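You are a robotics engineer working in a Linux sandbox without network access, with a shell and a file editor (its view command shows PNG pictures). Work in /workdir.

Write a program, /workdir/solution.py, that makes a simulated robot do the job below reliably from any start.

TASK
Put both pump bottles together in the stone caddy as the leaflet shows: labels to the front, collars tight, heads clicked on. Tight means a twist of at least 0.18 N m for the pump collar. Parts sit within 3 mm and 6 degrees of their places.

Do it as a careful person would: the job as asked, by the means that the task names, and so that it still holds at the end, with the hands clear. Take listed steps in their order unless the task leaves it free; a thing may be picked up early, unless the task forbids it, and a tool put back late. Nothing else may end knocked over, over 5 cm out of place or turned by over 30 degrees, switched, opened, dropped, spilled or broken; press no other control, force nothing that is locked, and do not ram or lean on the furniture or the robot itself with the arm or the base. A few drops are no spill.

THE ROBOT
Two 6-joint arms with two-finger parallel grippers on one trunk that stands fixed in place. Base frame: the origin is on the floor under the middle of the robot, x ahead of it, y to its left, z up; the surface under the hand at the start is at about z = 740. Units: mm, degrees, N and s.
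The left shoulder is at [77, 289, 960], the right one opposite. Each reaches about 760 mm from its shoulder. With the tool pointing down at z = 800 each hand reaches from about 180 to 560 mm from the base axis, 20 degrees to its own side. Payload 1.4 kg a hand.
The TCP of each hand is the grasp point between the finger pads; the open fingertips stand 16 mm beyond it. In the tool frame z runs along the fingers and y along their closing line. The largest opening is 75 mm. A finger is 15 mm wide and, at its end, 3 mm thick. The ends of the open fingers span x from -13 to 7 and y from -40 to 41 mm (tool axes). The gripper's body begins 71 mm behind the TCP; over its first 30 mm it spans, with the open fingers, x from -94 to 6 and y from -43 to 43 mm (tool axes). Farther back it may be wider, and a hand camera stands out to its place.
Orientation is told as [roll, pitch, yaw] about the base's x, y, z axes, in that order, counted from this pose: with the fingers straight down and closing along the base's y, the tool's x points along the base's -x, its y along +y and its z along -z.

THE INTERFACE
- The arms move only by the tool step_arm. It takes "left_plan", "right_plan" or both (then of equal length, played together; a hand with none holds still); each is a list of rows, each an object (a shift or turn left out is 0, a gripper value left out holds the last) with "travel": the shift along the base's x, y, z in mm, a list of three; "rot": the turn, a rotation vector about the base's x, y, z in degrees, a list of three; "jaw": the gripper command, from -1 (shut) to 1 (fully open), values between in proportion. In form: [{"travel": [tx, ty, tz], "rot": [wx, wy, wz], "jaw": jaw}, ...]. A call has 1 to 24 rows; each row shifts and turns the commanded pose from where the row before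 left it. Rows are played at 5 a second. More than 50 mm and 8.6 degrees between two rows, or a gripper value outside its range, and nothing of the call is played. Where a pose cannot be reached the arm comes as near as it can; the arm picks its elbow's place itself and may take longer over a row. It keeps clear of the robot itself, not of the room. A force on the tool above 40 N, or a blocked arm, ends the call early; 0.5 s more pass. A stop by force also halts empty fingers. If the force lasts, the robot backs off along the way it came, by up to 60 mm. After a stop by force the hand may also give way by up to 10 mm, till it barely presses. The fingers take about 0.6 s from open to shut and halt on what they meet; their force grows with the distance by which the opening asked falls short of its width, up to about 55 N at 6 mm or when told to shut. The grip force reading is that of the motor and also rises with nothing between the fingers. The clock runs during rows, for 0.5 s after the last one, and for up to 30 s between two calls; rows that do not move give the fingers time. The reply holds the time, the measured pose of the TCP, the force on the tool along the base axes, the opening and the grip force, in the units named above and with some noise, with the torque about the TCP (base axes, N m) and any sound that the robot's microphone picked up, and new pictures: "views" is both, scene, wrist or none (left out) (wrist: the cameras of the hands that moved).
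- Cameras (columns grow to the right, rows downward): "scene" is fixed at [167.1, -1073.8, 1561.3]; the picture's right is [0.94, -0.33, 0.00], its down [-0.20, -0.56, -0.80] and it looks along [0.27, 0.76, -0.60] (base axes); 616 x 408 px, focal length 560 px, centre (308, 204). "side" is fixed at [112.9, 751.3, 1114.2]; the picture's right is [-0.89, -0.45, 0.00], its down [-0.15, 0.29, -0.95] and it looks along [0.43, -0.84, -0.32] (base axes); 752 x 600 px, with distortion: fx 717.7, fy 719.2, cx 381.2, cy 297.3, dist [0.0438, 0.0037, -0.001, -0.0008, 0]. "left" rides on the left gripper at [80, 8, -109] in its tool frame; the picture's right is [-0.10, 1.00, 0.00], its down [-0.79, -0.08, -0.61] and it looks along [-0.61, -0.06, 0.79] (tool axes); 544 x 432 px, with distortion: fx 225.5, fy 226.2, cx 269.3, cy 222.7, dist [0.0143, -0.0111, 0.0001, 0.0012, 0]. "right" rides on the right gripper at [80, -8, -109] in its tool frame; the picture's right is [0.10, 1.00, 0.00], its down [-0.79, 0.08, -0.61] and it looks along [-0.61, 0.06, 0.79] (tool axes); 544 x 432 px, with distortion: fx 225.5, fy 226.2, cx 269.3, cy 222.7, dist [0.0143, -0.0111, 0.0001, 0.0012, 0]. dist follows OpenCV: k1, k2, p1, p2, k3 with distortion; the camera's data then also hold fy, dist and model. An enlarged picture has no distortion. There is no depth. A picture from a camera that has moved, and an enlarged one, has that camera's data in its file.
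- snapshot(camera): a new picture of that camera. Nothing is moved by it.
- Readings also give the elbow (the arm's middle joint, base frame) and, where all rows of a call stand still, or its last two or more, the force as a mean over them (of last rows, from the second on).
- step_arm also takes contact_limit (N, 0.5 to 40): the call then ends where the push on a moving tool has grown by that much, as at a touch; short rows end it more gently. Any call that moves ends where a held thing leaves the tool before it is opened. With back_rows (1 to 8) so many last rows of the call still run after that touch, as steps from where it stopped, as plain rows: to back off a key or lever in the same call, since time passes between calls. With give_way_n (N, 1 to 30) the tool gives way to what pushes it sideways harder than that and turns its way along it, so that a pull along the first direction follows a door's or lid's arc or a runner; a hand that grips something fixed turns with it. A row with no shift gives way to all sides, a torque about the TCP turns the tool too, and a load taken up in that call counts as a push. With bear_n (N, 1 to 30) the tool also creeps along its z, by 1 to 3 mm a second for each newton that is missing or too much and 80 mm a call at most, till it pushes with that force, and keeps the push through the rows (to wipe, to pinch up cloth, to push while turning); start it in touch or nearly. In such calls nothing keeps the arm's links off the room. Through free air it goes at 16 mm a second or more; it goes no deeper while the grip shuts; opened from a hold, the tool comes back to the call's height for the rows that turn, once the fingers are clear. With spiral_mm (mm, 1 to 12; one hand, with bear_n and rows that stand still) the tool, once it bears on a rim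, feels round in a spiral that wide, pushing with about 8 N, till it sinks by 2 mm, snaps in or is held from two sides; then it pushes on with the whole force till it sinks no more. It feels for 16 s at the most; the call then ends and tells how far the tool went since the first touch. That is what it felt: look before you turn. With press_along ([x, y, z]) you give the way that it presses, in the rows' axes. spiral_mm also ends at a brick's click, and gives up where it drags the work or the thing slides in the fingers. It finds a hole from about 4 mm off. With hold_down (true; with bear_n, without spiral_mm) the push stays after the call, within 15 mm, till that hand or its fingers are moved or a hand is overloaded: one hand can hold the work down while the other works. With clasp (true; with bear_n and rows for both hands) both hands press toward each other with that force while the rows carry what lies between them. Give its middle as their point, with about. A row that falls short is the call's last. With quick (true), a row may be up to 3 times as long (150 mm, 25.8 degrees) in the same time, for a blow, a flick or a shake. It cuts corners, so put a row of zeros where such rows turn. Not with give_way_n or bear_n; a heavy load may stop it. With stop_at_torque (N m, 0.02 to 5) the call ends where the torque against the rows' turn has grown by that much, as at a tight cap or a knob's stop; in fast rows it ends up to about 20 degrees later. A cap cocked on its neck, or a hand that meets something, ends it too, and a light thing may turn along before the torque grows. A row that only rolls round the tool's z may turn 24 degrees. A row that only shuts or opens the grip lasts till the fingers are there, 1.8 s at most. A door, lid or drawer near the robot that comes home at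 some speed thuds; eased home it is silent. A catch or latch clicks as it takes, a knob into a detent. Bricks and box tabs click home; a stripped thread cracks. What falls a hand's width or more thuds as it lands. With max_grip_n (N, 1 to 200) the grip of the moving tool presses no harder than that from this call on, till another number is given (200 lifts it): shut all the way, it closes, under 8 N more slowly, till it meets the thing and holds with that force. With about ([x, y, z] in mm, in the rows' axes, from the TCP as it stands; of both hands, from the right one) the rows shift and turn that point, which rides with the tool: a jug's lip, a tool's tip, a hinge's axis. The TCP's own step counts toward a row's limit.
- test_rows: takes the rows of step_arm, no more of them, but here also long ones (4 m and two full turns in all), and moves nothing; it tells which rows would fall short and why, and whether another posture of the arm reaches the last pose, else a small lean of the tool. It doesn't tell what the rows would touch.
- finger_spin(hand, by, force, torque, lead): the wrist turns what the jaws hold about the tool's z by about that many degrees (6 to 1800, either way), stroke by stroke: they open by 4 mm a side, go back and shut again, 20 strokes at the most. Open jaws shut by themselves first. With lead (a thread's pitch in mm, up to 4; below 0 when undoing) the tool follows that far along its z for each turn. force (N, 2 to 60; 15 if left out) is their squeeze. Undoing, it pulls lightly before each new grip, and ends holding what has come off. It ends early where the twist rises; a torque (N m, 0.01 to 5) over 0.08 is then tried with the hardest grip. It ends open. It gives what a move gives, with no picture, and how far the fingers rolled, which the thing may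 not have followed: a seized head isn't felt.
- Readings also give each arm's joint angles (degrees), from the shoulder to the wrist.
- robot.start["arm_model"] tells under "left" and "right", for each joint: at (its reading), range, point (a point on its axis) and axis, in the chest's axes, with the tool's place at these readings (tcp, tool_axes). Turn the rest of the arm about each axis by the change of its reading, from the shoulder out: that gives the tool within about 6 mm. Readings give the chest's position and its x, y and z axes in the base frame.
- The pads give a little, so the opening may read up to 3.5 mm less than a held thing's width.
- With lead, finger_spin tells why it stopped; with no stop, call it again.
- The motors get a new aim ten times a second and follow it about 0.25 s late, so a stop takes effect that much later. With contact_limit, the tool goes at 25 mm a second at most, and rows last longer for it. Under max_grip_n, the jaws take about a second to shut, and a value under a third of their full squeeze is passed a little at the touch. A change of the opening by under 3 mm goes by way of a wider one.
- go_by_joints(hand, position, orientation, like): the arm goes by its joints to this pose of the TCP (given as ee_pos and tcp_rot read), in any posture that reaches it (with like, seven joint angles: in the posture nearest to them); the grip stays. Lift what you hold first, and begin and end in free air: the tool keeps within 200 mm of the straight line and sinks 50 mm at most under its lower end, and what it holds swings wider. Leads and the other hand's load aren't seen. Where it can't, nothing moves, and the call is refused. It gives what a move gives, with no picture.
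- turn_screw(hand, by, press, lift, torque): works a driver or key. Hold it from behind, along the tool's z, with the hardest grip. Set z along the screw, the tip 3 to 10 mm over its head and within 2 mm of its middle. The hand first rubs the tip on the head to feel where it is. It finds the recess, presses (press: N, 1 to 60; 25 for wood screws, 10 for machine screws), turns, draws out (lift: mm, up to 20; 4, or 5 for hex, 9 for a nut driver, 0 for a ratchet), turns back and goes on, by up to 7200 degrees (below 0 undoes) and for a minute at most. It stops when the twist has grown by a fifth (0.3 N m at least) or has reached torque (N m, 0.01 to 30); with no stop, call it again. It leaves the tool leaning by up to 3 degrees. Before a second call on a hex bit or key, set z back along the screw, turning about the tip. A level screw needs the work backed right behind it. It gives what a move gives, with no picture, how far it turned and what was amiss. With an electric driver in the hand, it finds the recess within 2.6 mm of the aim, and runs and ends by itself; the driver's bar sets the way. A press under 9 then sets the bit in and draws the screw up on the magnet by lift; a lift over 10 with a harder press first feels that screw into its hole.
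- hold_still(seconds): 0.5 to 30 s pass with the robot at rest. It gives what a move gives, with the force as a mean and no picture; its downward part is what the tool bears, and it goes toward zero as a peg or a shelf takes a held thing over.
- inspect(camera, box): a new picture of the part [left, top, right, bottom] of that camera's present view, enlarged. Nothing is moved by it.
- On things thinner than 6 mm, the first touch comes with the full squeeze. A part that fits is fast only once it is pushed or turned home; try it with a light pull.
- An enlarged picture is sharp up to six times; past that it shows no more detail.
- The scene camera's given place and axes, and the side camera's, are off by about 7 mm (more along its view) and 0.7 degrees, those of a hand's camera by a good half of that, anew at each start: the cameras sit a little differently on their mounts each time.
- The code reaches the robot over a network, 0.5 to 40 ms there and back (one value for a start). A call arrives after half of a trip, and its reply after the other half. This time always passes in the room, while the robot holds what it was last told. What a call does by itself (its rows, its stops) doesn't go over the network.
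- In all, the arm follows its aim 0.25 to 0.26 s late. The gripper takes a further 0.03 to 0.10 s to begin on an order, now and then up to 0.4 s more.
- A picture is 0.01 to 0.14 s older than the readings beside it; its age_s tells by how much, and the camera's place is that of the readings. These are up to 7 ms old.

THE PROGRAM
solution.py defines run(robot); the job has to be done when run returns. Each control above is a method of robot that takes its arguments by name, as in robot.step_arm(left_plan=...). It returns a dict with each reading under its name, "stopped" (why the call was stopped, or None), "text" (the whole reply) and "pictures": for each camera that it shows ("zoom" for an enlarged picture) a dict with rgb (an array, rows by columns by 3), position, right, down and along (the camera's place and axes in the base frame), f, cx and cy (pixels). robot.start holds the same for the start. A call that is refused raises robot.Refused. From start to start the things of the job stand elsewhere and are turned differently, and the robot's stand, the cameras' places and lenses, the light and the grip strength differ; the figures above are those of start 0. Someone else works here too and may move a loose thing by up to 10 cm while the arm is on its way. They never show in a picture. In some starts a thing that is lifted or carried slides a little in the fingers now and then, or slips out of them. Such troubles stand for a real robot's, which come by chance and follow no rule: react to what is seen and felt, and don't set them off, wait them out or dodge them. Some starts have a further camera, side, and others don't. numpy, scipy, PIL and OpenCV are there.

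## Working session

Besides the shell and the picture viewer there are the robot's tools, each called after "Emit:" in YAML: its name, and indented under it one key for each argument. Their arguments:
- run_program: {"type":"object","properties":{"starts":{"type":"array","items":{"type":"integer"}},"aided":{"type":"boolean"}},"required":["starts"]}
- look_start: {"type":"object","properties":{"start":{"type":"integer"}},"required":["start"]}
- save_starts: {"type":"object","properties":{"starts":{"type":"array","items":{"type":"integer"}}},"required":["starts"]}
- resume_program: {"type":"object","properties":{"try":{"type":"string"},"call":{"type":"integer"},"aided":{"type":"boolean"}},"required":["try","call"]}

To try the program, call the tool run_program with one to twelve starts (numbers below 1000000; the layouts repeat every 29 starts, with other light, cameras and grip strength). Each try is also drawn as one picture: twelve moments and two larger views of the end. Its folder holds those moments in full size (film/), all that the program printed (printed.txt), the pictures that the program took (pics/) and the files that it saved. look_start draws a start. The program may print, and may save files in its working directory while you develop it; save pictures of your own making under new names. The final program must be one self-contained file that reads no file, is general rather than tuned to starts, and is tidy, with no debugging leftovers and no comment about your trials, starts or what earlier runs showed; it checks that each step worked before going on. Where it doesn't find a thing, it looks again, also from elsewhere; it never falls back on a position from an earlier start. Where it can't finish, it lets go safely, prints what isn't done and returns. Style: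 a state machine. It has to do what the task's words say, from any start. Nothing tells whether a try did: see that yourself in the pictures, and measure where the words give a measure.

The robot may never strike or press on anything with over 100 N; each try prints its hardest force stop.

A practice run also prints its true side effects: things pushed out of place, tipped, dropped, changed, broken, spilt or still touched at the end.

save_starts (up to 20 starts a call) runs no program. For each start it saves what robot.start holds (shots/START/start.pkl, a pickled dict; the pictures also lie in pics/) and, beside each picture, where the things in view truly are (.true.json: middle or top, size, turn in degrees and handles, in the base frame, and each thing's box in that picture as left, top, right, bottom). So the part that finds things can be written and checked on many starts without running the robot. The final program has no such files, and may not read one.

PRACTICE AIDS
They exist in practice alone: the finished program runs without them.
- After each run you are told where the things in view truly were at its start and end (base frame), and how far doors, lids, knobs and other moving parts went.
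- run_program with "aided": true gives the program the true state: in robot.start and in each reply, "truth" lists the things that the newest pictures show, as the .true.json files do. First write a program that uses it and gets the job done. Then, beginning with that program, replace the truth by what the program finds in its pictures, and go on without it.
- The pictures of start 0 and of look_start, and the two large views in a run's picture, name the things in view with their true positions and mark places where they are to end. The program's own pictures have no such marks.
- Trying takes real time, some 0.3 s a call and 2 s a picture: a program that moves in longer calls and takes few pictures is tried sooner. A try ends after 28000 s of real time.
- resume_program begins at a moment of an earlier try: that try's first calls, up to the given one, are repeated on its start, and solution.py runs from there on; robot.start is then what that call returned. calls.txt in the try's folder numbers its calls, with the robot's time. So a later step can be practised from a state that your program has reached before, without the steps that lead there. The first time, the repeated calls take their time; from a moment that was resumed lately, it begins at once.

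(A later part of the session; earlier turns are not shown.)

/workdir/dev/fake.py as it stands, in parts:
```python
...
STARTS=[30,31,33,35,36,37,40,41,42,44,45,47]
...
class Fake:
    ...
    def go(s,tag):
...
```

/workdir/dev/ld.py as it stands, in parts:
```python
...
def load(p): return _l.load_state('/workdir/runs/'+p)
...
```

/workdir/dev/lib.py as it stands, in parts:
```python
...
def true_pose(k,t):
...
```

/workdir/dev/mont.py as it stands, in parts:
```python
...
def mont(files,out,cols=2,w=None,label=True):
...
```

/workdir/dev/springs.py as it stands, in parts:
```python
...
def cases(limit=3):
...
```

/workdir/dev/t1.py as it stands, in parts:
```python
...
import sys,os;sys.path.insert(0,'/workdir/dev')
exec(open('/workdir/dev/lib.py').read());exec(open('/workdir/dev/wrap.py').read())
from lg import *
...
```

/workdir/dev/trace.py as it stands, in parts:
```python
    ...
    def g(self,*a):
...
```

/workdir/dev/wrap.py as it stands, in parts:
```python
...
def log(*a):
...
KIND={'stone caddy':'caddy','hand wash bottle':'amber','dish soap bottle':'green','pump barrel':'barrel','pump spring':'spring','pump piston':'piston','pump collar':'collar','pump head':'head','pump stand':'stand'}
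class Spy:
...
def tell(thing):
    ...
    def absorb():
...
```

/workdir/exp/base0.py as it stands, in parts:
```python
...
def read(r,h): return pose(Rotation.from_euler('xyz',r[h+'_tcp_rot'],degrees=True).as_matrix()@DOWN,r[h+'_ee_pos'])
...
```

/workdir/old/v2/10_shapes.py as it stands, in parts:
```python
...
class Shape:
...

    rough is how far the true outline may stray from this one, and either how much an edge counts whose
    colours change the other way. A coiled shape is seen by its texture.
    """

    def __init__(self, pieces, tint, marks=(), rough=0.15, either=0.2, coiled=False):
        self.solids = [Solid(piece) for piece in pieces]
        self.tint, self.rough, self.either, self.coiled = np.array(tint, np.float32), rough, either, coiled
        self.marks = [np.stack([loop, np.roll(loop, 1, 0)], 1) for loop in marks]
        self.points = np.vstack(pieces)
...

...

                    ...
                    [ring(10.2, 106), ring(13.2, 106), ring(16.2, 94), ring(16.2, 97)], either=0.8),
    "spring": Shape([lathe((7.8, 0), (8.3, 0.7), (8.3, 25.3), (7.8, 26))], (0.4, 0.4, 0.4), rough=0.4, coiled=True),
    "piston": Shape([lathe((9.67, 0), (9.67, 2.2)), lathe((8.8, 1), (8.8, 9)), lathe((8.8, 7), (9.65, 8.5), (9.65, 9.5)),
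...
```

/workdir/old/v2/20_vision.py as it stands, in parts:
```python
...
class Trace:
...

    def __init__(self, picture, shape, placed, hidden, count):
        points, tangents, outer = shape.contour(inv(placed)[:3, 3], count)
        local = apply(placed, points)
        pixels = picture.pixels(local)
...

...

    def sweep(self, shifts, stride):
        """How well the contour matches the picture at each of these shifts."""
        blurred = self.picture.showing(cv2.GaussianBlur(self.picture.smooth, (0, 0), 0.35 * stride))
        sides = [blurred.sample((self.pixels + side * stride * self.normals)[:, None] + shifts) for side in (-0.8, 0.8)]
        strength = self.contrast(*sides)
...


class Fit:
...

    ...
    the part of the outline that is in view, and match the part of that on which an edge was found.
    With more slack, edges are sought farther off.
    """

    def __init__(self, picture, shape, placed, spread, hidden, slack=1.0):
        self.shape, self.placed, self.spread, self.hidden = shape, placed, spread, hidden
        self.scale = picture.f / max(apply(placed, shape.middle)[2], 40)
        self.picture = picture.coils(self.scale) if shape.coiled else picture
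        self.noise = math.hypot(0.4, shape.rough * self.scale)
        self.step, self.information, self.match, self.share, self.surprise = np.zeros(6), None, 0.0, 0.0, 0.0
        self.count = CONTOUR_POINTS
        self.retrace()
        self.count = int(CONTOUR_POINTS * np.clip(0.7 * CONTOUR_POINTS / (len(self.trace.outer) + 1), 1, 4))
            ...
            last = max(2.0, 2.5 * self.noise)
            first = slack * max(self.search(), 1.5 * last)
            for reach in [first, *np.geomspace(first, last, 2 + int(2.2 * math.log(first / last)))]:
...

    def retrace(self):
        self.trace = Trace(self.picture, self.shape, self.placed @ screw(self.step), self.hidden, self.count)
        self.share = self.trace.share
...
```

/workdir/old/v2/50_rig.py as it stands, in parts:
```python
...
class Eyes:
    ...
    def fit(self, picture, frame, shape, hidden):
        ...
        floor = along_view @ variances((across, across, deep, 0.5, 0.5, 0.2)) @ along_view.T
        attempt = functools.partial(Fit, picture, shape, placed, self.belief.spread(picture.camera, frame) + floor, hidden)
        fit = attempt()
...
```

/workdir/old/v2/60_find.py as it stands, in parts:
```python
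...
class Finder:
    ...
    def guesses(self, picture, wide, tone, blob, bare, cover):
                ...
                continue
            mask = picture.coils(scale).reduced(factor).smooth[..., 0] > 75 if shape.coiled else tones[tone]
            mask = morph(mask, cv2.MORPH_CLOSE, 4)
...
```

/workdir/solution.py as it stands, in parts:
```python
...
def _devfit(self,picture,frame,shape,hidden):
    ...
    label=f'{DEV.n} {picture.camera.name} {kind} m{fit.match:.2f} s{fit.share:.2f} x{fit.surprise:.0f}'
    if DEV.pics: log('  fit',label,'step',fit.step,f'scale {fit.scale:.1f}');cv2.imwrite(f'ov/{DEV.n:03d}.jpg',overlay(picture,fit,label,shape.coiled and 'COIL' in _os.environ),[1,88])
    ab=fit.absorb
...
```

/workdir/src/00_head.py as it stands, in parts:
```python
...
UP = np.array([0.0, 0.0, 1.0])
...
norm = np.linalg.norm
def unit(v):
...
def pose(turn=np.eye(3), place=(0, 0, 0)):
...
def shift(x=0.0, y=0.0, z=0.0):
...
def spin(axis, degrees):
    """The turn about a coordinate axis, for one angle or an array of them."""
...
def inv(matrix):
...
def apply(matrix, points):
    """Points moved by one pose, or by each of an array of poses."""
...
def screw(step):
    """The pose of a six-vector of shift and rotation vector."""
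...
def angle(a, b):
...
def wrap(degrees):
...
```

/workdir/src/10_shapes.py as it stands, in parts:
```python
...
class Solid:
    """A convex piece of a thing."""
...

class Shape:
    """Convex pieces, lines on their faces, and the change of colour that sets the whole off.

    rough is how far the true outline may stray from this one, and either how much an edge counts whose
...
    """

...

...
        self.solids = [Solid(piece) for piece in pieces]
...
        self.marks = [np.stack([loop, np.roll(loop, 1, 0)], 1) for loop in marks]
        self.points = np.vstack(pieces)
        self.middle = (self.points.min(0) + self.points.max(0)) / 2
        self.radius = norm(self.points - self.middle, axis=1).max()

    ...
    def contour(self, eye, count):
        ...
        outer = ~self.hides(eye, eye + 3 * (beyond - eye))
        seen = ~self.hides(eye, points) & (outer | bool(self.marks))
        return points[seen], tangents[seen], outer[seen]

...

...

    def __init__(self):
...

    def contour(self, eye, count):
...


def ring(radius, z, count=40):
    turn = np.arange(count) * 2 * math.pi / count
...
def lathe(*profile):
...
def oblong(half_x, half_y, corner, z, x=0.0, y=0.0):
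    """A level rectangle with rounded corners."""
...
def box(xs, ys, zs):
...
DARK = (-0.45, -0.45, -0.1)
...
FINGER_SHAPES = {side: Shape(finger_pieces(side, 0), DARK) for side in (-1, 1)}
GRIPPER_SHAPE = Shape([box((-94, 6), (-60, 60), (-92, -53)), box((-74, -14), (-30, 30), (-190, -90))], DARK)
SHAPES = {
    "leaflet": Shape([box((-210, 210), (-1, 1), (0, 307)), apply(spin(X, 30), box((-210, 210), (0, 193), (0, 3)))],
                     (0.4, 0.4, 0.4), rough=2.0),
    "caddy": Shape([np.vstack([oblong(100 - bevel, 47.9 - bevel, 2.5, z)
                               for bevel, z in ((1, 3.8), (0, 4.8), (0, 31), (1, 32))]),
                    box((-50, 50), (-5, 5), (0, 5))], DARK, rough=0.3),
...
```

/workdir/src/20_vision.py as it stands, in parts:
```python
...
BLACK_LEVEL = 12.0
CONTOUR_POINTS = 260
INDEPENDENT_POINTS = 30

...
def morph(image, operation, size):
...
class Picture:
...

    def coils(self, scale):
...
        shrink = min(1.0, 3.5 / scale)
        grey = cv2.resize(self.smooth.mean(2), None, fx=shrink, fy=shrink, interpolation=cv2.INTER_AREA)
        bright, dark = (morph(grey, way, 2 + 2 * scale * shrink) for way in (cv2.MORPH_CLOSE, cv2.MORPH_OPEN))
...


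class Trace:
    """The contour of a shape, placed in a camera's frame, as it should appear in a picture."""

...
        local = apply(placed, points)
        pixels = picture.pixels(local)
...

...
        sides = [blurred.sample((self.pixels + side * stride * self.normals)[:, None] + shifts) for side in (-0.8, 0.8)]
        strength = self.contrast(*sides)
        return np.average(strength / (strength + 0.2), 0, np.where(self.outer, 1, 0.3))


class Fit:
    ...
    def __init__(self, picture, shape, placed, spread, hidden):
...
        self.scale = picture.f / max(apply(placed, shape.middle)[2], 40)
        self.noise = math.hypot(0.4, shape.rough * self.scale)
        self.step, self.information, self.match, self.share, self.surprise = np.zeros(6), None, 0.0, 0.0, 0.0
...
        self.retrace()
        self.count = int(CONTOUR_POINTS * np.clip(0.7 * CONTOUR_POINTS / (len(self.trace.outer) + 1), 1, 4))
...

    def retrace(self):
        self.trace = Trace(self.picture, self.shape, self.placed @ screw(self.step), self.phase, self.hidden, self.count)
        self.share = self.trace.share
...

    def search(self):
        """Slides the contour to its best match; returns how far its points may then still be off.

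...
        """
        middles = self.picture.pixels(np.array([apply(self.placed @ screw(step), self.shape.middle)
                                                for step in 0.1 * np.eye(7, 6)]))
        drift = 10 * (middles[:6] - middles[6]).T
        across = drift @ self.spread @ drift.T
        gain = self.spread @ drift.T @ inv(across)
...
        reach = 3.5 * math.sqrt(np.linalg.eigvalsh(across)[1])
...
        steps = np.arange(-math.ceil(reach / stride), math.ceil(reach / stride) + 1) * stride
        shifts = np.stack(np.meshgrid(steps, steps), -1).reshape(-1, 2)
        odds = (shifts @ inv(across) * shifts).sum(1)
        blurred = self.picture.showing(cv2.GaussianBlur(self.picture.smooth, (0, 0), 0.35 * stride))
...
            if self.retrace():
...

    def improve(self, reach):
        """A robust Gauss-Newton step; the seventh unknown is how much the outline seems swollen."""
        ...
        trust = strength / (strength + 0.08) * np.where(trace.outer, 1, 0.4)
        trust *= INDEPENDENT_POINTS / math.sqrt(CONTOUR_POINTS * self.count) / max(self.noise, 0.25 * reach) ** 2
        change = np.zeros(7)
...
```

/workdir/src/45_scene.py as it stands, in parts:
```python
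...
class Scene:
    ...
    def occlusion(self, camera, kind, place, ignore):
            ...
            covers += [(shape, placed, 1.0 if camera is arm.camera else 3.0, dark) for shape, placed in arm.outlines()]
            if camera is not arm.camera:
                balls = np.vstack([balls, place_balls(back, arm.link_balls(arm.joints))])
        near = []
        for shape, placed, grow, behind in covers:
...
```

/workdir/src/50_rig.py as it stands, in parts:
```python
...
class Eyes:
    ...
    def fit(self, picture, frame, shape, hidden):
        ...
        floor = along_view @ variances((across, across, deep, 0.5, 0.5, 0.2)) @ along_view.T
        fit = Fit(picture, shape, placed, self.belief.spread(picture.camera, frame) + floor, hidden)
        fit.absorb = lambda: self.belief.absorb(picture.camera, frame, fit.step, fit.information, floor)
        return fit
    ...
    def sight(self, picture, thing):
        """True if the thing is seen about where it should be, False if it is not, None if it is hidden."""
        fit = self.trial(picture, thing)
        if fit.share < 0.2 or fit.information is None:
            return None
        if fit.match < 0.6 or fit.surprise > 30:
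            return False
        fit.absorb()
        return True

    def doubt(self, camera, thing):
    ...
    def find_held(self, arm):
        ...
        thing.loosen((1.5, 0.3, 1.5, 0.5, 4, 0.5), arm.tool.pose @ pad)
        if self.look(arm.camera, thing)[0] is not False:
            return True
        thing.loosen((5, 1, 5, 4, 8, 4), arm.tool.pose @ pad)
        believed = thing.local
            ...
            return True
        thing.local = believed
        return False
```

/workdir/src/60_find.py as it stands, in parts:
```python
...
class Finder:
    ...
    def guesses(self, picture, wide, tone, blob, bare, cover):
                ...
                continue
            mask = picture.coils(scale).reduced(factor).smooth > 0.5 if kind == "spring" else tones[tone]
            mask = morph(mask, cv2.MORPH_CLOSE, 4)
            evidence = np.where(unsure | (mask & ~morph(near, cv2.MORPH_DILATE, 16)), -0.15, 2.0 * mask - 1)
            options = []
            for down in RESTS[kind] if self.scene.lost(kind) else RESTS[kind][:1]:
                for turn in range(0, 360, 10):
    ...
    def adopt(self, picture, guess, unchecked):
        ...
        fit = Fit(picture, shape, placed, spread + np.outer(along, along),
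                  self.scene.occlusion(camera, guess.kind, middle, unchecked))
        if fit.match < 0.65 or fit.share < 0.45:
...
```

View /workdir/tmp/a.png

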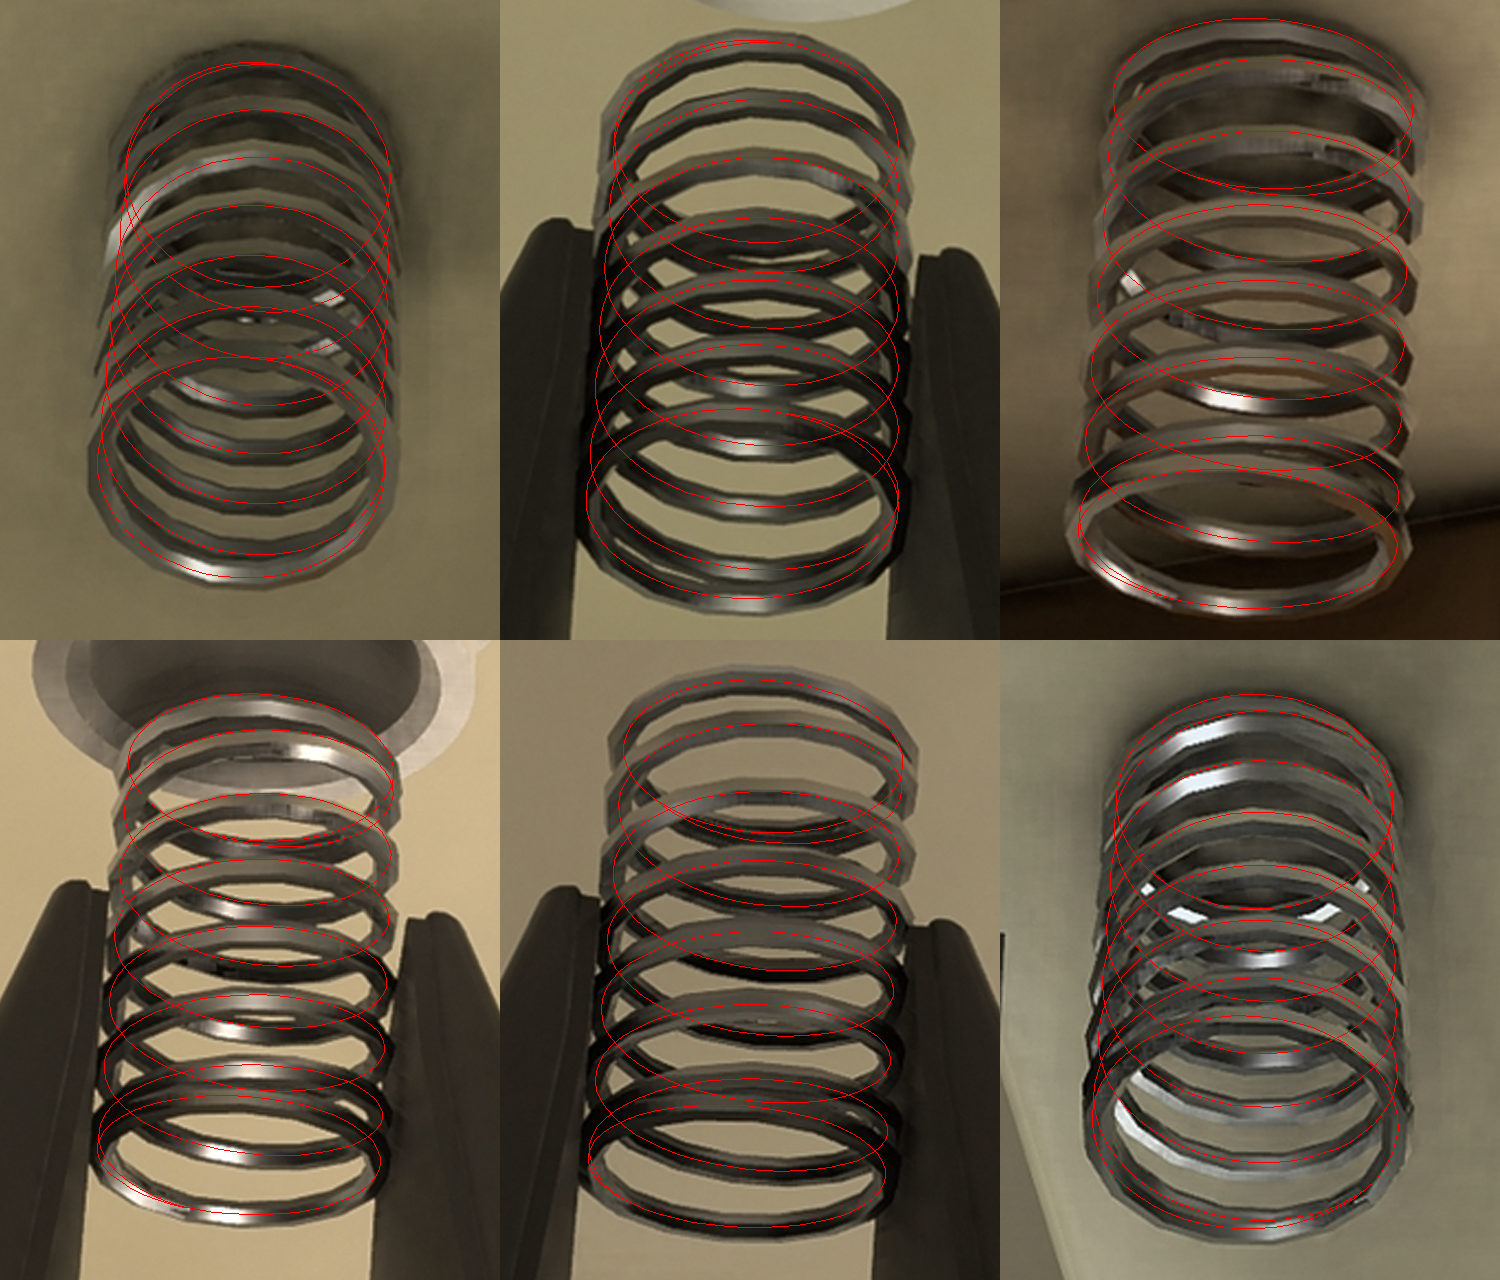

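```bash
cd /workdir && export OMP_NUM_THREADS=1 OPENBLAS_NUM_THREADS=1; mkdir -p old/v2 && cp src/*.py old/v2/; cat > tmp/s.py <<'EOF'
from dev.sub import *
sub('src/10_shapes.py','''    colours change the other way. A coiled shape is seen by its texture.
    """

    def __init__(self, pieces, tint, marks=(), rough=0.15, either=0.2, coiled=False):
        self.solids = [Solid(piece) for piece in pieces]
        self.tint, self.rough, self.either, self.coiled = np.array(tint, np.float32), rough, either, coiled
''','''    colours change the other way. detail is the longest step by which it may be sought.
    """

    detail = 2.5
    phases = (0.0,)

    def __init__(self, pieces, tint, marks=(), rough=0.15, either=0.2):
        self.solids = [Solid(piece) for piece in pieces]
        self.tint, self.rough, self.either = np.array(tint, np.float32), rough, either
''',
'''def ring(radius, z, count=40):''','''class Coil(Shape):
    """The spring. Its contour is both edges of its wire, which may begin at any phase around the axis."""

    detail = 0.45
    phases = np.arange(0, 360, 40.0)
    RADIUS, WIRE, TURNS, FLAT_END, LENGTH = 7.65, 0.7, 6.0, 0.5, 26.0

    def __init__(self):
        super().__init__([lathe((8.3, 0), (8.3, self.LENGTH))], (0, 0, 0), rough=0.1, either=1.0)

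    def contour(self, eye, count):
        turns = np.linspace(-self.FLAT_END, self.TURNS + self.FLAT_END, count)
        wire = np.c_[self.RADIUS * np.cos(2 * math.pi * turns), self.RADIUS * np.sin(2 * math.pi * turns),
                     np.interp(turns, (0, self.TURNS), (self.WIRE, self.LENGTH - self.WIRE))]
        tangents = unit(np.gradient(wire, axis=0)) * (-1) ** np.arange(count)[:, None]
        points = wire + self.WIRE * unit(np.cross(tangents, wire - eye))
        along = unit(points - eye) @ (wire - eye).T
        crossed = ((wire - eye) ** 2).sum(1) - along ** 2 < self.WIRE ** 2
        seen = ~(crossed & (abs(turns[:, None] - turns) > 0.1)).any(1)
        return points[seen], tangents[seen], seen[seen]


def ring(radius, z, count=40):''',
'''Shape([lathe((7.8, 0), (8.3, 0.7), (8.3, 25.3), (7.8, 26))], (0.4, 0.4, 0.4), rough=0.4, coiled=True)''','Coil()')
sub('src/20_vision.py','''    def __init__(self, picture, shape, placed, hidden, count):
        points, tangents, outer = shape.contour(inv(placed)[:3, 3], count)
''','''    def __init__(self, picture, shape, placed, phase, hidden, count):
        turn = spin(Z, phase)
        points, tangents, outer = shape.contour(inv(placed @ turn)[:3, 3], count)
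        points, tangents = apply(turn, points), apply(turn, tangents)
''','''    def sweep(self, shifts, stride):
        """How well the contour matches the picture at each of these shifts."""
        blurred = self.picture.showing(cv2.GaussianBlur(self.picture.smooth, (0, 0), 0.35 * stride))
''','''    def sweep(self, blurred, shifts, stride):
        """How well the contour matches the blurred picture at each of these shifts."""
''','''    With more slack, edges are sought farther off.
''','',', slack=1.0','','slack * max(','max(',
'''        self.shape, self.placed, self.spread, self.hidden = shape, placed, spread, hidden
''','''        self.picture, self.shape, self.placed, self.spread, self.hidden = picture, shape, placed, spread, hidden
''','''        self.picture = picture.coils(self.scale) if shape.coiled else picture
''','','''        self.count = CONTOUR_POINTS
''','''        self.count, self.phase = CONTOUR_POINTS, 0.0
''','self.placed @ screw(self.step), self.hidden, self.count)','self.placed @ screw(self.step), self.phase, self.hidden, self.count)')
between('src/20_vision.py','''    def search(self):''','    def improve(','''    def search(self):
        """Slides the contour to its best match; returns how far its points may then still be off.

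        This is tried at each phase, and at steps along the most doubtful way in which the contour may be warped.
        """
        middles = self.picture.pixels(np.array([apply(self.placed @ screw(step), self.shape.middle)
                                                for step in 0.1 * np.eye(7, 6)]))
        drift = 10 * (middles[:6] - middles[6]).T
        across = drift @ self.spread @ drift.T
        gain = self.spread @ drift.T @ inv(across)
        warps = (np.eye(6) - gain @ drift) @ np.linalg.cholesky(self.spread)
        _, strays, ways = np.linalg.svd(self.trace.slopes @ warps / math.sqrt(len(self.trace.outer)), full_matrices=False)
        reach = 3.5 * math.sqrt(np.linalg.eigvalsh(across)[1])
        stride = max(1.5, min(max(norm(strays), 3 * self.noise), self.shape.detail * self.scale), reach / 28)
        steps = np.arange(-math.ceil(reach / stride), math.ceil(reach / stride) + 1) * stride
        shifts = np.stack(np.meshgrid(steps, steps), -1).reshape(-1, 2)
        odds = (shifts @ inv(across) * shifts).sum(1)
        blurred = self.picture.showing(cv2.GaussianBlur(self.picture.smooth, (0, 0), 0.35 * stride))
        extent = min(int(4 * strays[0] / stride), 3)
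        options = [(0.0, self.phase, self.step)]
        for phase, warp in itertools.product(self.shape.phases, np.arange(-extent, extent + 1) * 3 / (extent + 0.7)):
            self.phase, self.step = phase, warp * warps @ ways[0]
            near = odds + warp ** 2 < 13
            if self.retrace():
                values = self.trace.sweep(blurred, shifts[near], stride) * (1 - 0.012 * (odds[near] + warp ** 2))
                options.append((values.max(), phase, self.step + gain @ shifts[near][values.argmax()]))
        _, self.phase, self.step = max(options, key=lambda option: option[0])
        return min(max(1.5 * stride, 2.5 * norm(strays[1:])), 3 * self.shape.detail * self.scale, 40)

''')
between('src/20_vision.py','''    def coils(self, scale):''','class Trace','''    def coils(self, scale):
        """The same view, near one where wires lie side by side and else near zero; scale is in pixels per mm."""
        shrink = min(1.0, 3.5 / scale)
        grey = cv2.resize(self.smooth.mean(2), None, fx=shrink, fy=shrink, interpolation=cv2.INTER_AREA)
        bright, dark = (morph(grey, way, 2 + 2 * scale * shrink) for way in (cv2.MORPH_CLOSE, cv2.MORPH_OPEN))
        wires = np.clip((bright - dark) / (bright + 3 * BLACK_LEVEL) / 0.15 - 0.4, 0, 1)
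        return self.showing(cv2.resize(morph(wires, cv2.MORPH_CLOSE, 5.5 * scale * shrink), self.rgb.shape[1::-1]))


''')
sub('src/60_find.py','picture.coils(scale).reduced(factor).smooth[..., 0] > 75 if shape.coiled else','picture.coils(scale).reduced(factor).smooth > 0.5 if kind == "spring" else')
between('src/50_rig.py','        attempt = functools.partial(','        fit.absorb =','''        fit = Fit(picture, shape, placed, self.belief.spread(picture.camera, frame) + floor, hidden)
''')
sub('dev/wrap.py',",shape.coiled and 'COIL' in _os.environ","")
EOF
python -m tmp.s; cat > tmp/t10.py <<'EOF'
from dev.lib import *
from dev.mont import mont
import pickle,time
D=[]
for t,rgb,f,c,P in pickle.load(open('tmp/sp.pkl','rb')):
    D.append([t,Picture(None,dict(rgb=rgb,f=f,cx=c[0]+.5,cy=c[1]+.5)),P])
S=SHAPES['spring'];nohide=lambda p:np.zeros(len(p),bool)
t0=time.time()
for d in D:
    f=Fit(d[1],S,d[2],variances((1,1,1,2,2,1)),nohide);print(d[0],f.phase,f.step,round(f.match,2));d[2]=d[2]@screw(f.step)
print((time.time()-t0)/len(D))
Coil.phases=[0.]
def score():
    return np.mean([Fit(d[1],S,d[2],variances((.3,.3,.5,1,1,.3)),nohide).match for d in D])
for rep in range(2):
  for name,vals in dict(phases=[[-40.],[-20.],[0.],[20.],[40.]],TURNS=[5.8,5.9,5.95,6,6.05,6.1,6.2],RADIUS=[7.5,7.6,7.7,7.8],WIRE=[.6,.65,.7,.75],LENGTH=[25.6,25.8,26,26.2],FLAT_END=[0.1,.3,.5,.7,1]).items():
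    r=[]
    for v in vals: setattr(Coil,name,v);r.append(score())
    setattr(Coil,name,vals[int(np.argmax(r))]);print(name,vals,np.round(r,3).tolist())
EOF
python -m tmp.t10
```

```text
7:341 40.0 [-0.25  0.13  0.23  0.3   0.76 -0.02] 0.84
7:344 0.0 [-0.42  0.23  0.21  0.26  0.29 -0.  ] 0.87
7:348 0.0 [ 0.13 -0.05  0.07 -0.02 -0.77  0.01] 0.89
7:350 320.0 [-0.15  0.08 -0.4   0.15 -0.31 -0.  ] 0.92
9:71 40.0 [-0.16 -0.18  0.27  0.15  0.06 -0.02] 0.49
0:186 0.0 [ 0.64  0.44 -0.15  0.63 -0.61 -0.01] 0.88
0:189 0.0 [ 0.55  0.39 -0.05  0.59  0.04 -0.02] 0.79
0:193 0.0 [ 0.77  0.26 -0.25 -0.11  0.4  -0.01] 0.84
0:195 0.0 [ 1.2   0.48 -0.69 -0.48  0.08  0.01] 0.94
0:203 0.0 [ 1.78  0.62 -0.6  -0.17 -0.28 -0.02] 0.89
1:258 0.0 [ 0.06  0.19  0.22  0.66 -0.46  0.01] 0.9
1:261 0.0 [ 0.32  0.54 -0.12  0.44 -0.38 -0.01] 0.83
1:265 0.0 [ 0.02 -0.03  0.03  0.1  -0.32 -0.01] 0.92
16:542 40.0 [ 0.08  0.17  0.14  0.26  0.07 -0.01] 0.78
3:253 320.0 [ 0.23 -0.41 -0.47 -0.56  0.2   0.01] 0.85
3:256 320.0 [ 0.04 -0.4  -0.45 -0.12  0.7   0.02] 0.81
4:265 0.0 [-0.03  0.03  0.51 -0.37  0.41  0.03] 0.8
4:268 320.0 [0.2  0.19 0.09 0.14 0.42 0.02] 0.82
4:272 320.0 [ 0.06  0.4  -0.26  0.5  -0.43  0.  ] 0.77
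5:77 0.0 [ 0.2  -0.46 -0.17 -1.    0.11  0.  ] 0.82
6:265 320.0 [-0.06 -0.01  0.05  0.71 -0.03  0.01] 0.86
6:268 280.0 [-0.03  0.41 -0.76  0.64 -0.05  0.02] 0.82
6:272 0.0 [-0.01  0.15  0.06  0.68 -0.    0.  ] 0.92
0.13026746459629224
phases [[-40.0], [-20.0], [0.0], [20.0], [40.0]] [0.812, 0.838, 0.842, 0.837, 0.804]
TURNS [5.8, 5.9, 5.95, 6, 6.05, 6.1, 6.2] [0.742, 0.802, 0.836, 0.842, 0.85, 0.828, 0.776]
RADIUS [7.5, 7.6, 7.7, 7.8] [0.808, 0.85, 0.841, 0.806]
WIRE [0.6, 0.65, 0.7, 0.75] [0.782, 0.827, 0.85, 0.846]
LENGTH [25.6, 25.8, 26, 26.2] [0.818, 0.84, 0.85, 0.833]
FLAT_END [0.1, 0.3, 0.5, 0.7, 1] [0.839, 0.846, 0.85, 0.85, 0.86]
phases [[-40.0], [-20.0], [0.0], [20.0], [40.0]] [0.822, 0.849, 0.86, 0.83, 0.782]
TURNS [5.8, 5.9, 5.95, 6, 6.05, 6.1, 6.2] [0.758, 0.821, 0.849, 0.861, 0.86, 0.831, 0.753]
RADIUS [7.5, 7.6, 7.7, 7.8] [0.829, 0.861, 0.848, 0.814]
WIRE [0.6, 0.65, 0.7, 0.75] [0.784, 0.827, 0.861, 0.867]
LENGTH [25.6, 25.8, 26, 26.2] [0.851, 0.877, 0.867, 0.851]
FLAT_END [0.1, 0.3, 0.5, 0.7, 1] [0.841, 0.842, 0.856, 0.861, 0.877]
```

```bash
cd /workdir && export OMP_NUM_THREADS=1 OPENBLAS_NUM_THREADS=1; cat > tmp/s.py <<'EOF'
from dev.sub import *
sub('src/10_shapes.py','RADIUS, WIRE, TURNS, FLAT_END, LENGTH = 7.65, 0.7, 6.0, 0.5, 26.0','RADIUS, WIRE, TURNS, LENGTH = 7.6, 0.75, 6, 26.0',
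'np.linspace(-self.FLAT_END, self.TURNS + self.FLAT_END, count)','np.linspace(-1, self.TURNS + 1, count)')
EOF
python -m tmp.s; cat > tmp/t11.py <<'EOF'
from dev.springs import *
from dev.mont import mont
import time
rng=np.random.default_rng(0);R={};ims=[];T=[]
def ov(p,fit,label):
    im=p.rgb[...,::-1].copy();t=fit.trace;found=getattr(fit,'found',np.zeros(0))
    if len(found)!=len(t.pixels): found=np.zeros(len(t.pixels),bool)
    for x,f in zip(t.pixels,found): cv2.circle(im,tuple(int(v) for v in np.round(x)),1,(0,255,0) if f else (0,0,255),-1)
    m=t.pixels.mean(0);k=7/fit.scale;im=cv2.warpAffine(im,np.array([[k,0,120-k*m[0]],[0,k,140-k*m[1]]]),(240,280))
    cv2.putText(im,label,(3,18),0,.5,(0,255,255),2);return im
for tag,j,p,s,yaw,stage in cases(3):
    if stage=='table': s.unsettle((1.5,1.5,0,0,0,1.5))
    if stage=='hand': s.loosen((1.5,.3,1.5,.5,4,.5),j.arm.tool.pose@shift(*PAD))
    t0=time.time();fit=j.eyes.trial(p,s);T.append(time.time()-t0)
    if fit.share<.2: continue
    P=fit.placed@screw(fit.step);e=[]
    for k in range(2):
        d=1.3*rng.multivariate_normal(np.zeros(6),fit.spread);g=Fit(p,s.shape,P@screw(d),fit.spread,fit.hidden)
        e.append((norm(apply(g.placed@screw(g.step),[0,0,0])-P[:3,3]),g.match))
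    ng=[Fit(p,s.shape,shift(*v)@P,fit.spread,fit.hidden) for v in ((25,0,0),(0,-35,0),(0,35,0))]
    R.setdefault(stage,[]).append((fit.match,fit.surprise,max(x[0] for x in e),min(x[1] for x in e),max(g.match*(g.share>.2) for g in ng)))
    if fit.match<.68: ims.append(ov(p,fit,f'{tag} m{fit.match:.2f} s{fit.share:.2f}'))
    if fit.match>.6: fit.absorb()
for k,v in R.items(): print(k,len(v),'match surprise err pertmatch neg\n',np.percentile(v,[0,5,25,50,75,95,100],axis=0).T)
print(np.mean(T),np.max(T),len(ims));mont(ims[:18],'tmp/a.png',6)
EOF
time python -m tmp.t11
```

```text
table 44 match surprise err pertmatch neg
 [[0.71 0.78 0.83 0.85 0.87 0.9  0.9 ]
 [0.17 0.22 0.33 0.7  1.18 2.22 2.76]
 [0.28 0.39 0.83 1.34 2.31 3.61 4.88]
 [0.55 0.6  0.73 0.78 0.83 0.86 0.89]
 [0.   0.   0.   0.02 0.07 0.25 0.36]]
hand 84 match surprise err pertmatch neg
 [[0.22 0.71 0.88 0.92 0.95 0.98 0.99]
 [0.   0.01 0.03 0.07 0.38 1.46 5.59]
 [0.18 0.34 1.14 2.5  3.81 7.59 9.16]
 [0.18 0.56 0.64 0.69 0.84 0.93 0.97]
 [0.   0.02 0.09 0.18 0.26 0.36 0.42]]
fixed 23 match surprise err pertmatch neg
 [[ 0.12  0.63  0.7   0.76  0.84  0.89  0.9 ]
 [ 0.18  0.38  0.76  1.37  2.28  3.79  4.09]
 [ 4.67  5.33  7.36 11.76 16.08 19.95 23.73]
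 [ 0.1   0.56  0.59  0.68  0.75  0.87  0.92]
 [ 0.02  0.06  0.24  0.33  0.4   0.44  0.45]]
0.17295705807673467 0.3883979320526123 7
real	3m17.166s
user	3m4.313s
sys	0m11.483s
```

View /workdir/tmp/a.png

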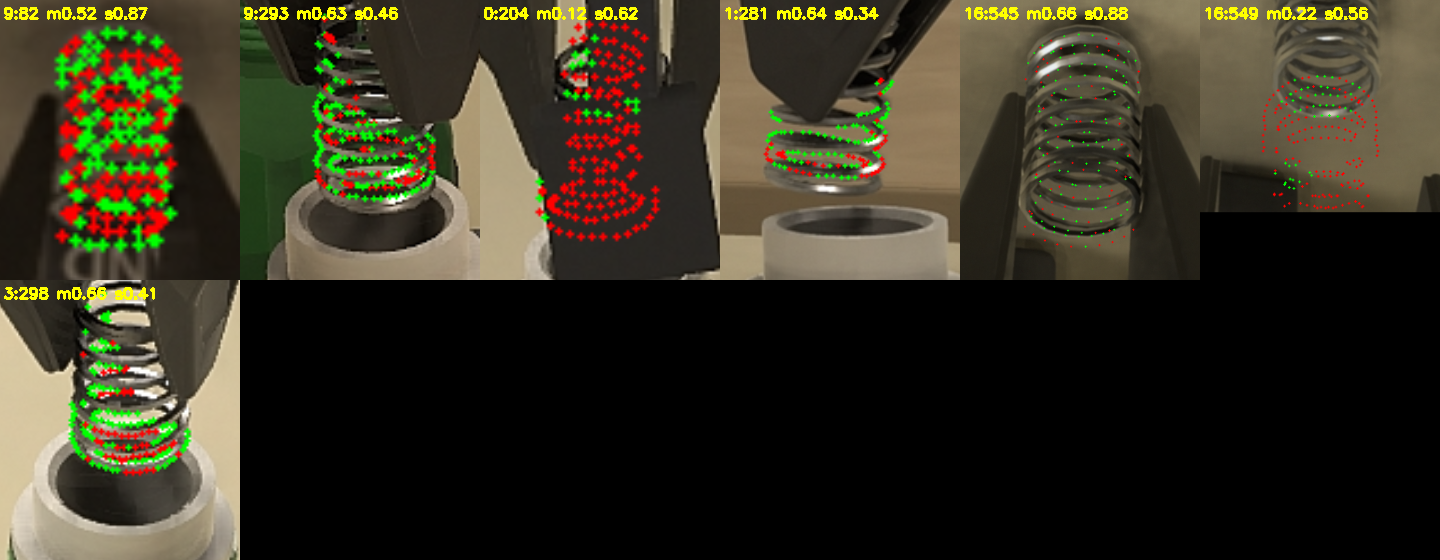

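```bash
cd /workdir && export OMP_NUM_THREADS=1 OPENBLAS_NUM_THREADS=1; cat > tmp/s.py <<'EOF'
from dev.sub import *
between('src/20_vision.py','''        if self.retrace():
            last = max(2.0''','    def retrace(','''
    def best(self):
        """The best fit that is reached from the most promising starts."""
        best = self
        for start in self.starts()[:self.shape.tries] if self.retrace() else ():
            best = max(best, copy.copy(self).refine(*start), key=lambda fit: fit.match - 0.005 * fit.surprise)
            if best.match > 0.88:
                break
        return best

    def refine(self, phase, step, first):
        self.phase, self.step = phase, step
        last = max(2.0, 2.5 * self.noise)
        first = max(first, 1.5 * last)
        for reach in [first, *np.geomspace(first, last, 2 + int(2.2 * math.log(first / last)))]:
            if not self.retrace():
                self.match = 0.0
                break
            self.improve(reach)
        return self

''')
sub('src/20_vision.py','''    def search(self):
        """Slides the contour to its best match; returns how far its points may then still be off.

        This is tried at each phase, and at steps along the most doubtful way in which the contour may be warped.
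''','''    def starts(self):
        """Slides the contour to its best match, at each phase and at steps along its most doubtful warp.

        Returns for each the phase, the step and how far the points may still be off, the best first.
''','''        options = [(0.0, self.phase, self.step)]
''','''        options = []
''','''        _, self.phase, self.step = max(options, key=lambda option: option[0])
        return min(max(1.5 * stride, 2.5 * norm(strays[1:])), 3 * self.shape.detail * self.scale, 40)
''','''        off = min(max(1.5 * stride, 2.5 * norm(strays[1:]), 0.6 * detail), 3 * detail, 40)
        return [(phase, step, off) for _, phase, step in sorted(options, key=lambda option: -option[0])]
''','''        reach = 3.5 * math.sqrt(np.linalg.eigvalsh(across)[1])
''','''        reach, detail = 3.5 * math.sqrt(np.linalg.eigvalsh(across)[1]), self.shape.detail * self.scale
''','3 * self.noise), self.shape.detail * self.scale)','3 * self.noise), detail)')
sub('src/10_shapes.py','''    detail = 2.5
    phases = (0.0,)''','''    detail, tries, phases = 2.5, 3, (0.0,)''','''    detail = 0.45
    phases = np.arange(0, 360, 40.0)''','''    detail, tries, phases = 0.45, 12, np.arange(0, 360, 40.0)''',
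'may be sought.','may be sought, and tries the\n    number of starts from which it is fitted.',
'''box((-74, -14), (-30, 30), (-190, -90))], DARK)''','''box((-74, -14), (-30, 30), (-190, -90))], DARK)
CAMERA_SHAPE = Shape([box((62, 112), (-32, 32), (-145, -92)), box((-14, 70), (-14, 14), (-134, -106))], DARK)''')
sub('src/50_rig.py','frame) + floor, hidden)','frame) + floor, hidden).best()','if fit.share < 0.2 or fit.information is None:','if fit.share < 0.2:')
sub('src/60_find.py','middle, unchecked))','middle, unchecked)).best()')
sub('src/45_scene.py','''            if camera is not arm.camera:
''','''            if camera is not arm.camera:
                covers.append((CAMERA_SHAPE, arm.tool.pose, 0.0, dark))
''')
sub('tmp/t11.py','fit.spread,fit.hidden)\n','fit.spread,fit.hidden).best()\n','fit.spread,fit.hidden) for v in ((25,0,0),(0,-35,0),(0,35,0))','fit.spread,fit.hidden).best() for v in ((25,0,0),)',
'e.append((norm(apply(g.placed@screw(g.step),[0,0,0])-P[:3,3]),g.match))','E=inv(P)@g.placed@screw(g.step);e.append((angle(E[:3,2],UP),g.match))')
EOF
python -m tmp.s; time python -m tmp.t11
```

```text
table 44 match surprise err pertmatch neg
 [[0.79 0.8  0.85 0.86 0.89 0.9  0.91]
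 [0.12 0.17 0.4  0.77 1.24 2.53 2.76]
 [0.25 0.42 0.68 0.9  1.21 1.71 3.39]
 [0.65 0.72 0.8  0.82 0.86 0.88 0.89]
 [0.   0.   0.   0.   0.02 0.09 0.17]]
hand 84 match surprise err pertmatch neg
 [[ 0.27  0.77  0.89  0.93  0.94  0.98  0.99]
 [ 0.    0.01  0.02  0.06  0.19  1.83  8.69]
 [ 0.07  0.16  0.42  0.81  2.16 12.17 21.6 ]
 [ 0.35  0.64  0.73  0.84  0.9   0.95  0.97]
 [ 0.    0.    0.    0.08  0.13  0.24  0.3 ]]
fixed 22 match surprise err pertmatch neg
 [[0.68 0.72 0.78 0.82 0.85 0.9  0.95]
 [0.27 0.32 0.63 0.86 1.85 4.1  5.37]
 [0.54 0.57 0.8  1.03 1.17 2.36 2.43]
 [0.45 0.56 0.69 0.76 0.83 0.89 0.9 ]
 [0.   0.   0.   0.06 0.09 0.18 0.19]]
0.2008225933297888 0.556180477142334 2
real	2m20.073s
user	2m18.186s
sys	0m1.264s
```

```bash
cd /workdir && export OMP_NUM_THREADS=1 OPENBLAS_NUM_THREADS=1; cat > tmp/t12.py <<'EOF'
from dev.springs import *
import dev.lib as L,inspect,time,textwrap
rng=np.random.default_rng(0);D=[]
for tag,j,p,s,yaw,stage in cases(2):
    if stage=='fixed': continue
    if stage=='hand': s.loosen((1.5,.3,1.5,.5,4,.5),j.arm.tool.pose@shift(*PAD))
    fit=j.eyes.trial(p,s)
    if fit.match>.75:
        if stage=='hand': D.append((p,fit.placed@screw(fit.step),fit.spread,fit.hidden,fit.match,1.3*rng.multivariate_normal(np.zeros(6),fit.spread)))
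        fit.absorb()
SRC=open('src/20_vision.py').read()
def run(name,*pairs,**kw):
    s=SRC
    for a,b in zip(pairs[::2],pairs[1::2]): assert a in s,a;s=s.replace(a,b)
    exec(s,L.__dict__);S=copy.copy(SHAPES['spring']);S.__dict__.update(kw);t0=time.time();r=[]
    for p,P,C,h,m,d in D:
        g=L.Fit(p,S,P@screw(d),C,h).best();E=inv(P)@g.placed@screw(g.step);r.append((g.match-m,angle(E[:3,2],UP),abs(E[2,3]),norm(E[:2,3])))
    r=np.array(r);print(name,len(r),'lowmatch',(r[:,0]<-.08).sum(),'tilt',(r[:,1]>3).sum(),'z',(r[:,2]>1).sum(),'foot',(r[:,3]>1.5).sum(),f'{(time.time()-t0)/len(D):.2f}s',flush=True);return r
r=run('base');print(r[r[:,0]<-.08][:12])
run('stride.33',detail=.33)
run('nopen','0.012 *','0.003 *')
run('sat.5','strength + 0.2)','strength + 0.6)')
run('sat.07','strength + 0.2)','strength + 0.07)')
run('indep','INDEPENDENT_POINTS = 30','INDEPENDENT_POINTS = 100')
run('iters','[first, *np.geomspace','[first, first, first, *np.geomspace')
run('reach','max(1.5 * stride, 2.5 * norm(strays[1:]), 0.6 * detail)','stride')
EOF
time python -m tmp.t12
```

```text
base 64 lowmatch 15 tilt 6 z 10 foot 11 0.27s
[[-0.08  0.19  1.    1.81]
 [-0.15  2.98  4.37  1.08]
 [-0.26  5.07  1.27  2.05]
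 [-0.08  0.45  0.1   0.64]
 [-0.1   1.11  0.18  0.8 ]
 [-0.2   1.25  0.93  0.93]
 [-0.3   8.23  3.77  1.66]
 [-0.09  1.7   0.99  1.66]
 [-0.22  6.28  2.78  1.55]
 [-0.23 22.05  1.14 10.53]
 [-0.29  4.67  2.23  3.83]
 [-0.13  0.32  0.37  1.95]]
stride.33 64 lowmatch 16 tilt 8 z 15 foot 15 0.33s
nopen 64 lowmatch 11 tilt 5 z 9 foot 10 0.29s
sat.5 64 lowmatch 17 tilt 5 z 12 foot 12 0.27s
sat.07 64 lowmatch 18 tilt 8 z 13 foot 13 0.26s
indep 64 lowmatch 11 tilt 4 z 10 foot 6 0.25s
iters 64 lowmatch 12 tilt 6 z 11 foot 8 0.27s
reach 64 lowmatch 22 tilt 9 z 15 foot 15 0.23s
real	2m39.980s
user	2m39.422s
sys	0m0.407s
```

```bash
cd /workdir && export OMP_NUM_THREADS=1 OPENBLAS_NUM_THREADS=1; sed -i '/^r=run/,$d' tmp/t12.py; cat >> tmp/t12.py <<'EOF'
A=('0.012 *','0.004 *','INDEPENDENT_POINTS = 30','INDEPENDENT_POINTS = 100','[first, *np.geomspace','[first, first, *np.geomspace')
r=run('A',*A);print(r[r[:,0]<-.08][:12])
run('A reach',*A,'max(1.5 * stride,','max(2.2 * stride,')
run('A tries',*A,tries=30)
run('A d.6',*A,detail=.6)
run('A ph60',*A,phases=np.arange(0,360,60.))
run('A ph90',*A,phases=np.arange(0,360,90.))
O=('''        return np.average(strength / (strength + 0.2), 0''','''        ends = [blurred.sample((self.pixels + side * stride * self.normals[:, ::-1] * [1, -1])[:, None] + shifts) for side in (-1.6, 1.6)]
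        return np.average(strength / (strength + 0.2 + self.contrast(*ends)), 0''')
run('A orient',*A,*O)
run('A orient d.6',*A,*O,detail=.6)
EOF
time python -m tmp.t12
```

```text
A 64 lowmatch 7 tilt 4 z 8 foot 7 0.27s
[[-0.14  1.67  2.26  0.56]
 [-0.15  1.51  0.33  0.59]
 [-0.28 15.76  3.74  4.95]
 [-0.21  5.23  3.46  2.49]
 [-0.12 21.39  3.36  8.78]
 [-0.19  0.15  4.56  0.12]
 [-0.16  4.64  2.68  6.36]]
A reach 64 lowmatch 5 tilt 3 z 7 foot 3 0.26s
A tries 64 lowmatch 6 tilt 2 z 7 foot 5 0.34s
A d.6 64 lowmatch 6 tilt 5 z 7 foot 6 0.25s
A ph60 64 lowmatch 8 tilt 4 z 8 foot 4 0.20s
A ph90 64 lowmatch 19 tilt 3 z 12 foot 2 0.17s
A orient 64 lowmatch 4 tilt 2 z 6 foot 2 0.37s
A orient d.6 64 lowmatch 4 tilt 1 z 4 foot 2 0.34s
real	2m41.059s
user	2m40.259s
sys	0m0.353s
```

```bash
cd /workdir && export OMP_NUM_THREADS=1 OPENBLAS_NUM_THREADS=1; cat > tmp/s.py <<'EOF'
from dev.sub import *
sub('src/20_vision.py','0.012 *','0.006 *','INDEPENDENT_POINTS = 30\n','','trust *= INDEPENDENT_POINTS /','trust *= self.shape.worth /','[first, *np.geomspace','[first, first, *np.geomspace','max(1.5 * stride,','max(2 * stride,',
'''        sides = [blurred.sample((self.pixels + side * stride * self.normals)[:, None] + shifts) for side in (-0.8, 0.8)]
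        strength = self.contrast(*sides)
        return np.average(strength / (strength + 0.2), 0, np.where(self.outer, 1, 0.3))
''','''        across, along = (self.contrast(*(blurred.sample((self.pixels + side * stride * way)[:, None] + shifts) for side in (-1, 1)))
                         for way in (0.8 * self.normals, self.normals[:, ::-1] * [1.6, -1.6]))
        return np.average(across / (across + along + 0.2), 0, np.where(self.outer, 1, 0.3))
''')
between('src/10_shapes.py','class Shape:','        self.marks =','''class Shape:
    """Convex pieces, lines on their faces, and the change of colour that sets the whole off.

    rough is how far the true outline may stray from this one, either how much an edge counts whose
    colours change the other way, and shade the height up to which the outline is lost in its shadow.
    """

    detail = 2.5  # the longest step by which it may be sought
    tries = 3  # from how many starts it is fitted
    worth = 30  # the number of independent points on its contour
    sure = 0.6  # the part of its outline that has to be found
    phases = (0.0,)

    def __init__(self, pieces, tint, marks=(), rough=0.15, either=0.2, shade=-1.0):
        self.solids = [Solid(piece) for piece in pieces]
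        self.tint, self.rough, self.either, self.shade = np.array(tint, np.float32), rough, either, shade
''')
sub('src/10_shapes.py','    detail, tries, phases = 0.45, 12, np.arange(0, 360, 40.0)','    detail, tries, worth, sure, phases = 0.55, 16, 100, 0.74, np.arange(0, 360, 45.0)',
'& (outer | bool(self.marks))','& (outer | bool(self.marks)) & (points[:, 2] > self.shade)')
sub('src/50_rig.py','''False if it is not, None if it is hidden."""
        fit = self.trial(picture, thing)
        if fit.share < 0.2:
            return None
        if fit.match < 0.6 or fit.surprise > 30:
            return False
        fit.absorb()
        return True
''','''False if it is not, None if the picture does not tell."""
        fit = self.trial(picture, thing)
        if fit.share < 0.2:
            return None
        if fit.match < 0.45 or fit.surprise > 30:
            return False
        if fit.match < thing.shape.sure:
            return None
        fit.absorb()
        return True
''','''        if self.look(arm.camera, thing)[0] is not False:
            return True
''','''        seen = self.look(arm.camera, thing)[0]
        if seen:
            return True
''','''        thing.local = believed
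        return False
''','''        thing.local = believed
        return seen is None
''')
EOF
python -m tmp.s; cat > tmp/t13.py <<'EOF'
from dev.lib import *
from dev.fake import *
from dev.mont import mont
import dev.lib as L
base=SHAPES['caddy'];pieces=[s.points for s in base.solids]
def mk(shade,marks,**k): return Shape(pieces,DARK,marks,rough=.3,shade=shade,**k)
top=[oblong(99.5,47.4,2.5,31.6)]
V={'base':base,'shade':mk(6,[]),'shade+top':mk(6,top),'top':mk(-1,top)}
for w in (27,28,29,30): V[f'sh+top+p{w}']=mk(6,top+[oblong(w,w,2,32,x) for x in(-52,52)])
R={k:[] for k in V};ims=[]
for n in STARTS[:7]:
    f=Fake(n);sc=Scene(f.start);rig=Rig(f,sc);ey=Eyes(rig,sc);fi=Finder(ey)
    for t in f.truth:
        k=KIND[t['name']]
        if k=='leaflet': continue
        th=fi.enlist(k);th.put(None,true_pose(k,t),(.5,.5,.2,.2,.2,.5));th.trust=3
    cad=sc.known('caddy')[0]
    for tag in list(f.views)[:6]:
        f.go(tag);rig.play(sc.arms[0],[{}]);c=[c for c in sc.fixed_cameras+[a.camera for a in sc.arms] if c.name==f.name][0]
        ok=0
        for th in sc.known('green')+sc.known('amber')+sc.known('collar','piston','head','barrel'): ok+=bool(ey.look(c,th)[0])
        p=ey.close_up(c,[cad],.6)
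        if ok<5 or not p: continue
        P=inv(c.pose)@cad.pose;hid=sc.occlusion(c,'caddy',cad.middle,[cad])
        for k,S in V.items():
            g=Fit(p,S,P,variances((1,1,3,.1,.1,.5)),hid).best();R[k].append([*g.step[[0,1,2,5]],g.match,['scene','side'].index(tag) if not c.parent else 2])
            if k=='sh+top+p29':
                im=(255*(p.rgb[...,::-1]/255.)**.6).astype(np.uint8).copy()
                for x in Trace(p,mk(-1,top+[oblong(29,29,2,32,x) for x in(-52,52)]),P,0,hid,200).pixels: cv2.circle(im,tuple(int(v) for v in np.round(x)),1,(0,0,255),-1)
                ims.append(cv2.resize(im,(700,500)))
for k,v in R.items():
    v=np.array(v);print(k,len(v),'mean',v.mean(0)[:5],'sd',v.std(0)[:5],'z by cam',[round(v[v[:,5]==i,2].mean(),2) for i in range(3)])
mont(ims[:4],'tmp/a.png',2)
EOF
time python -m tmp.t13
```

```text
base 41 mean [-0.19 -0.06 -1.12  0.09  0.89] sd [0.43 0.4  0.53 0.22 0.09] z by cam [np.float64(-0.98), np.float64(-1.36), np.float64(-1.09)]
shade 41 mean [-0.11 -0.07 -0.92  0.09  0.97] sd [0.22 0.24 0.23 0.22 0.05] z by cam [np.float64(-0.9), np.float64(-0.65), np.float64(-1.0)]
shade+top 41 mean [-0.12 -0.09 -0.93  0.09  0.98] sd [0.22 0.26 0.27 0.21 0.05] z by cam [np.float64(-0.87), np.float64(-0.66), np.float64(-1.01)]
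top 41 mean [-0.09 -0.08 -1.02  0.09  0.88] sd [0.3  0.29 0.53 0.21 0.1 ] z by cam [np.float64(-0.93), np.float64(-1.22), np.float64(-1.0)]
sh+top+p27 41 mean [-0.09 -0.07 -0.88  0.08  0.97] sd [0.21 0.25 0.27 0.2  0.05] z by cam [np.float64(-0.85), np.float64(-0.59), np.float64(-0.96)]
sh+top+p28 41 mean [-0.12 -0.08 -0.9   0.08  0.97] sd [0.21 0.25 0.28 0.21 0.05] z by cam [np.float64(-0.84), np.float64(-0.57), np.float64(-0.99)]
sh+top+p29 41 mean [-0.09 -0.07 -0.92  0.09  0.97] sd [0.18 0.24 0.26 0.2  0.05] z by cam [np.float64(-0.91), np.float64(-0.65), np.float64(-0.99)]
sh+top+p30 41 mean [-0.09 -0.08 -0.92  0.08  0.97] sd [0.18 0.24 0.25 0.2  0.05] z by cam [np.float64(-0.88), np.float64(-0.69), np.float64(-0.99)]
real	0m27.887s
user	0m26.865s
sys	0m0.795s
```

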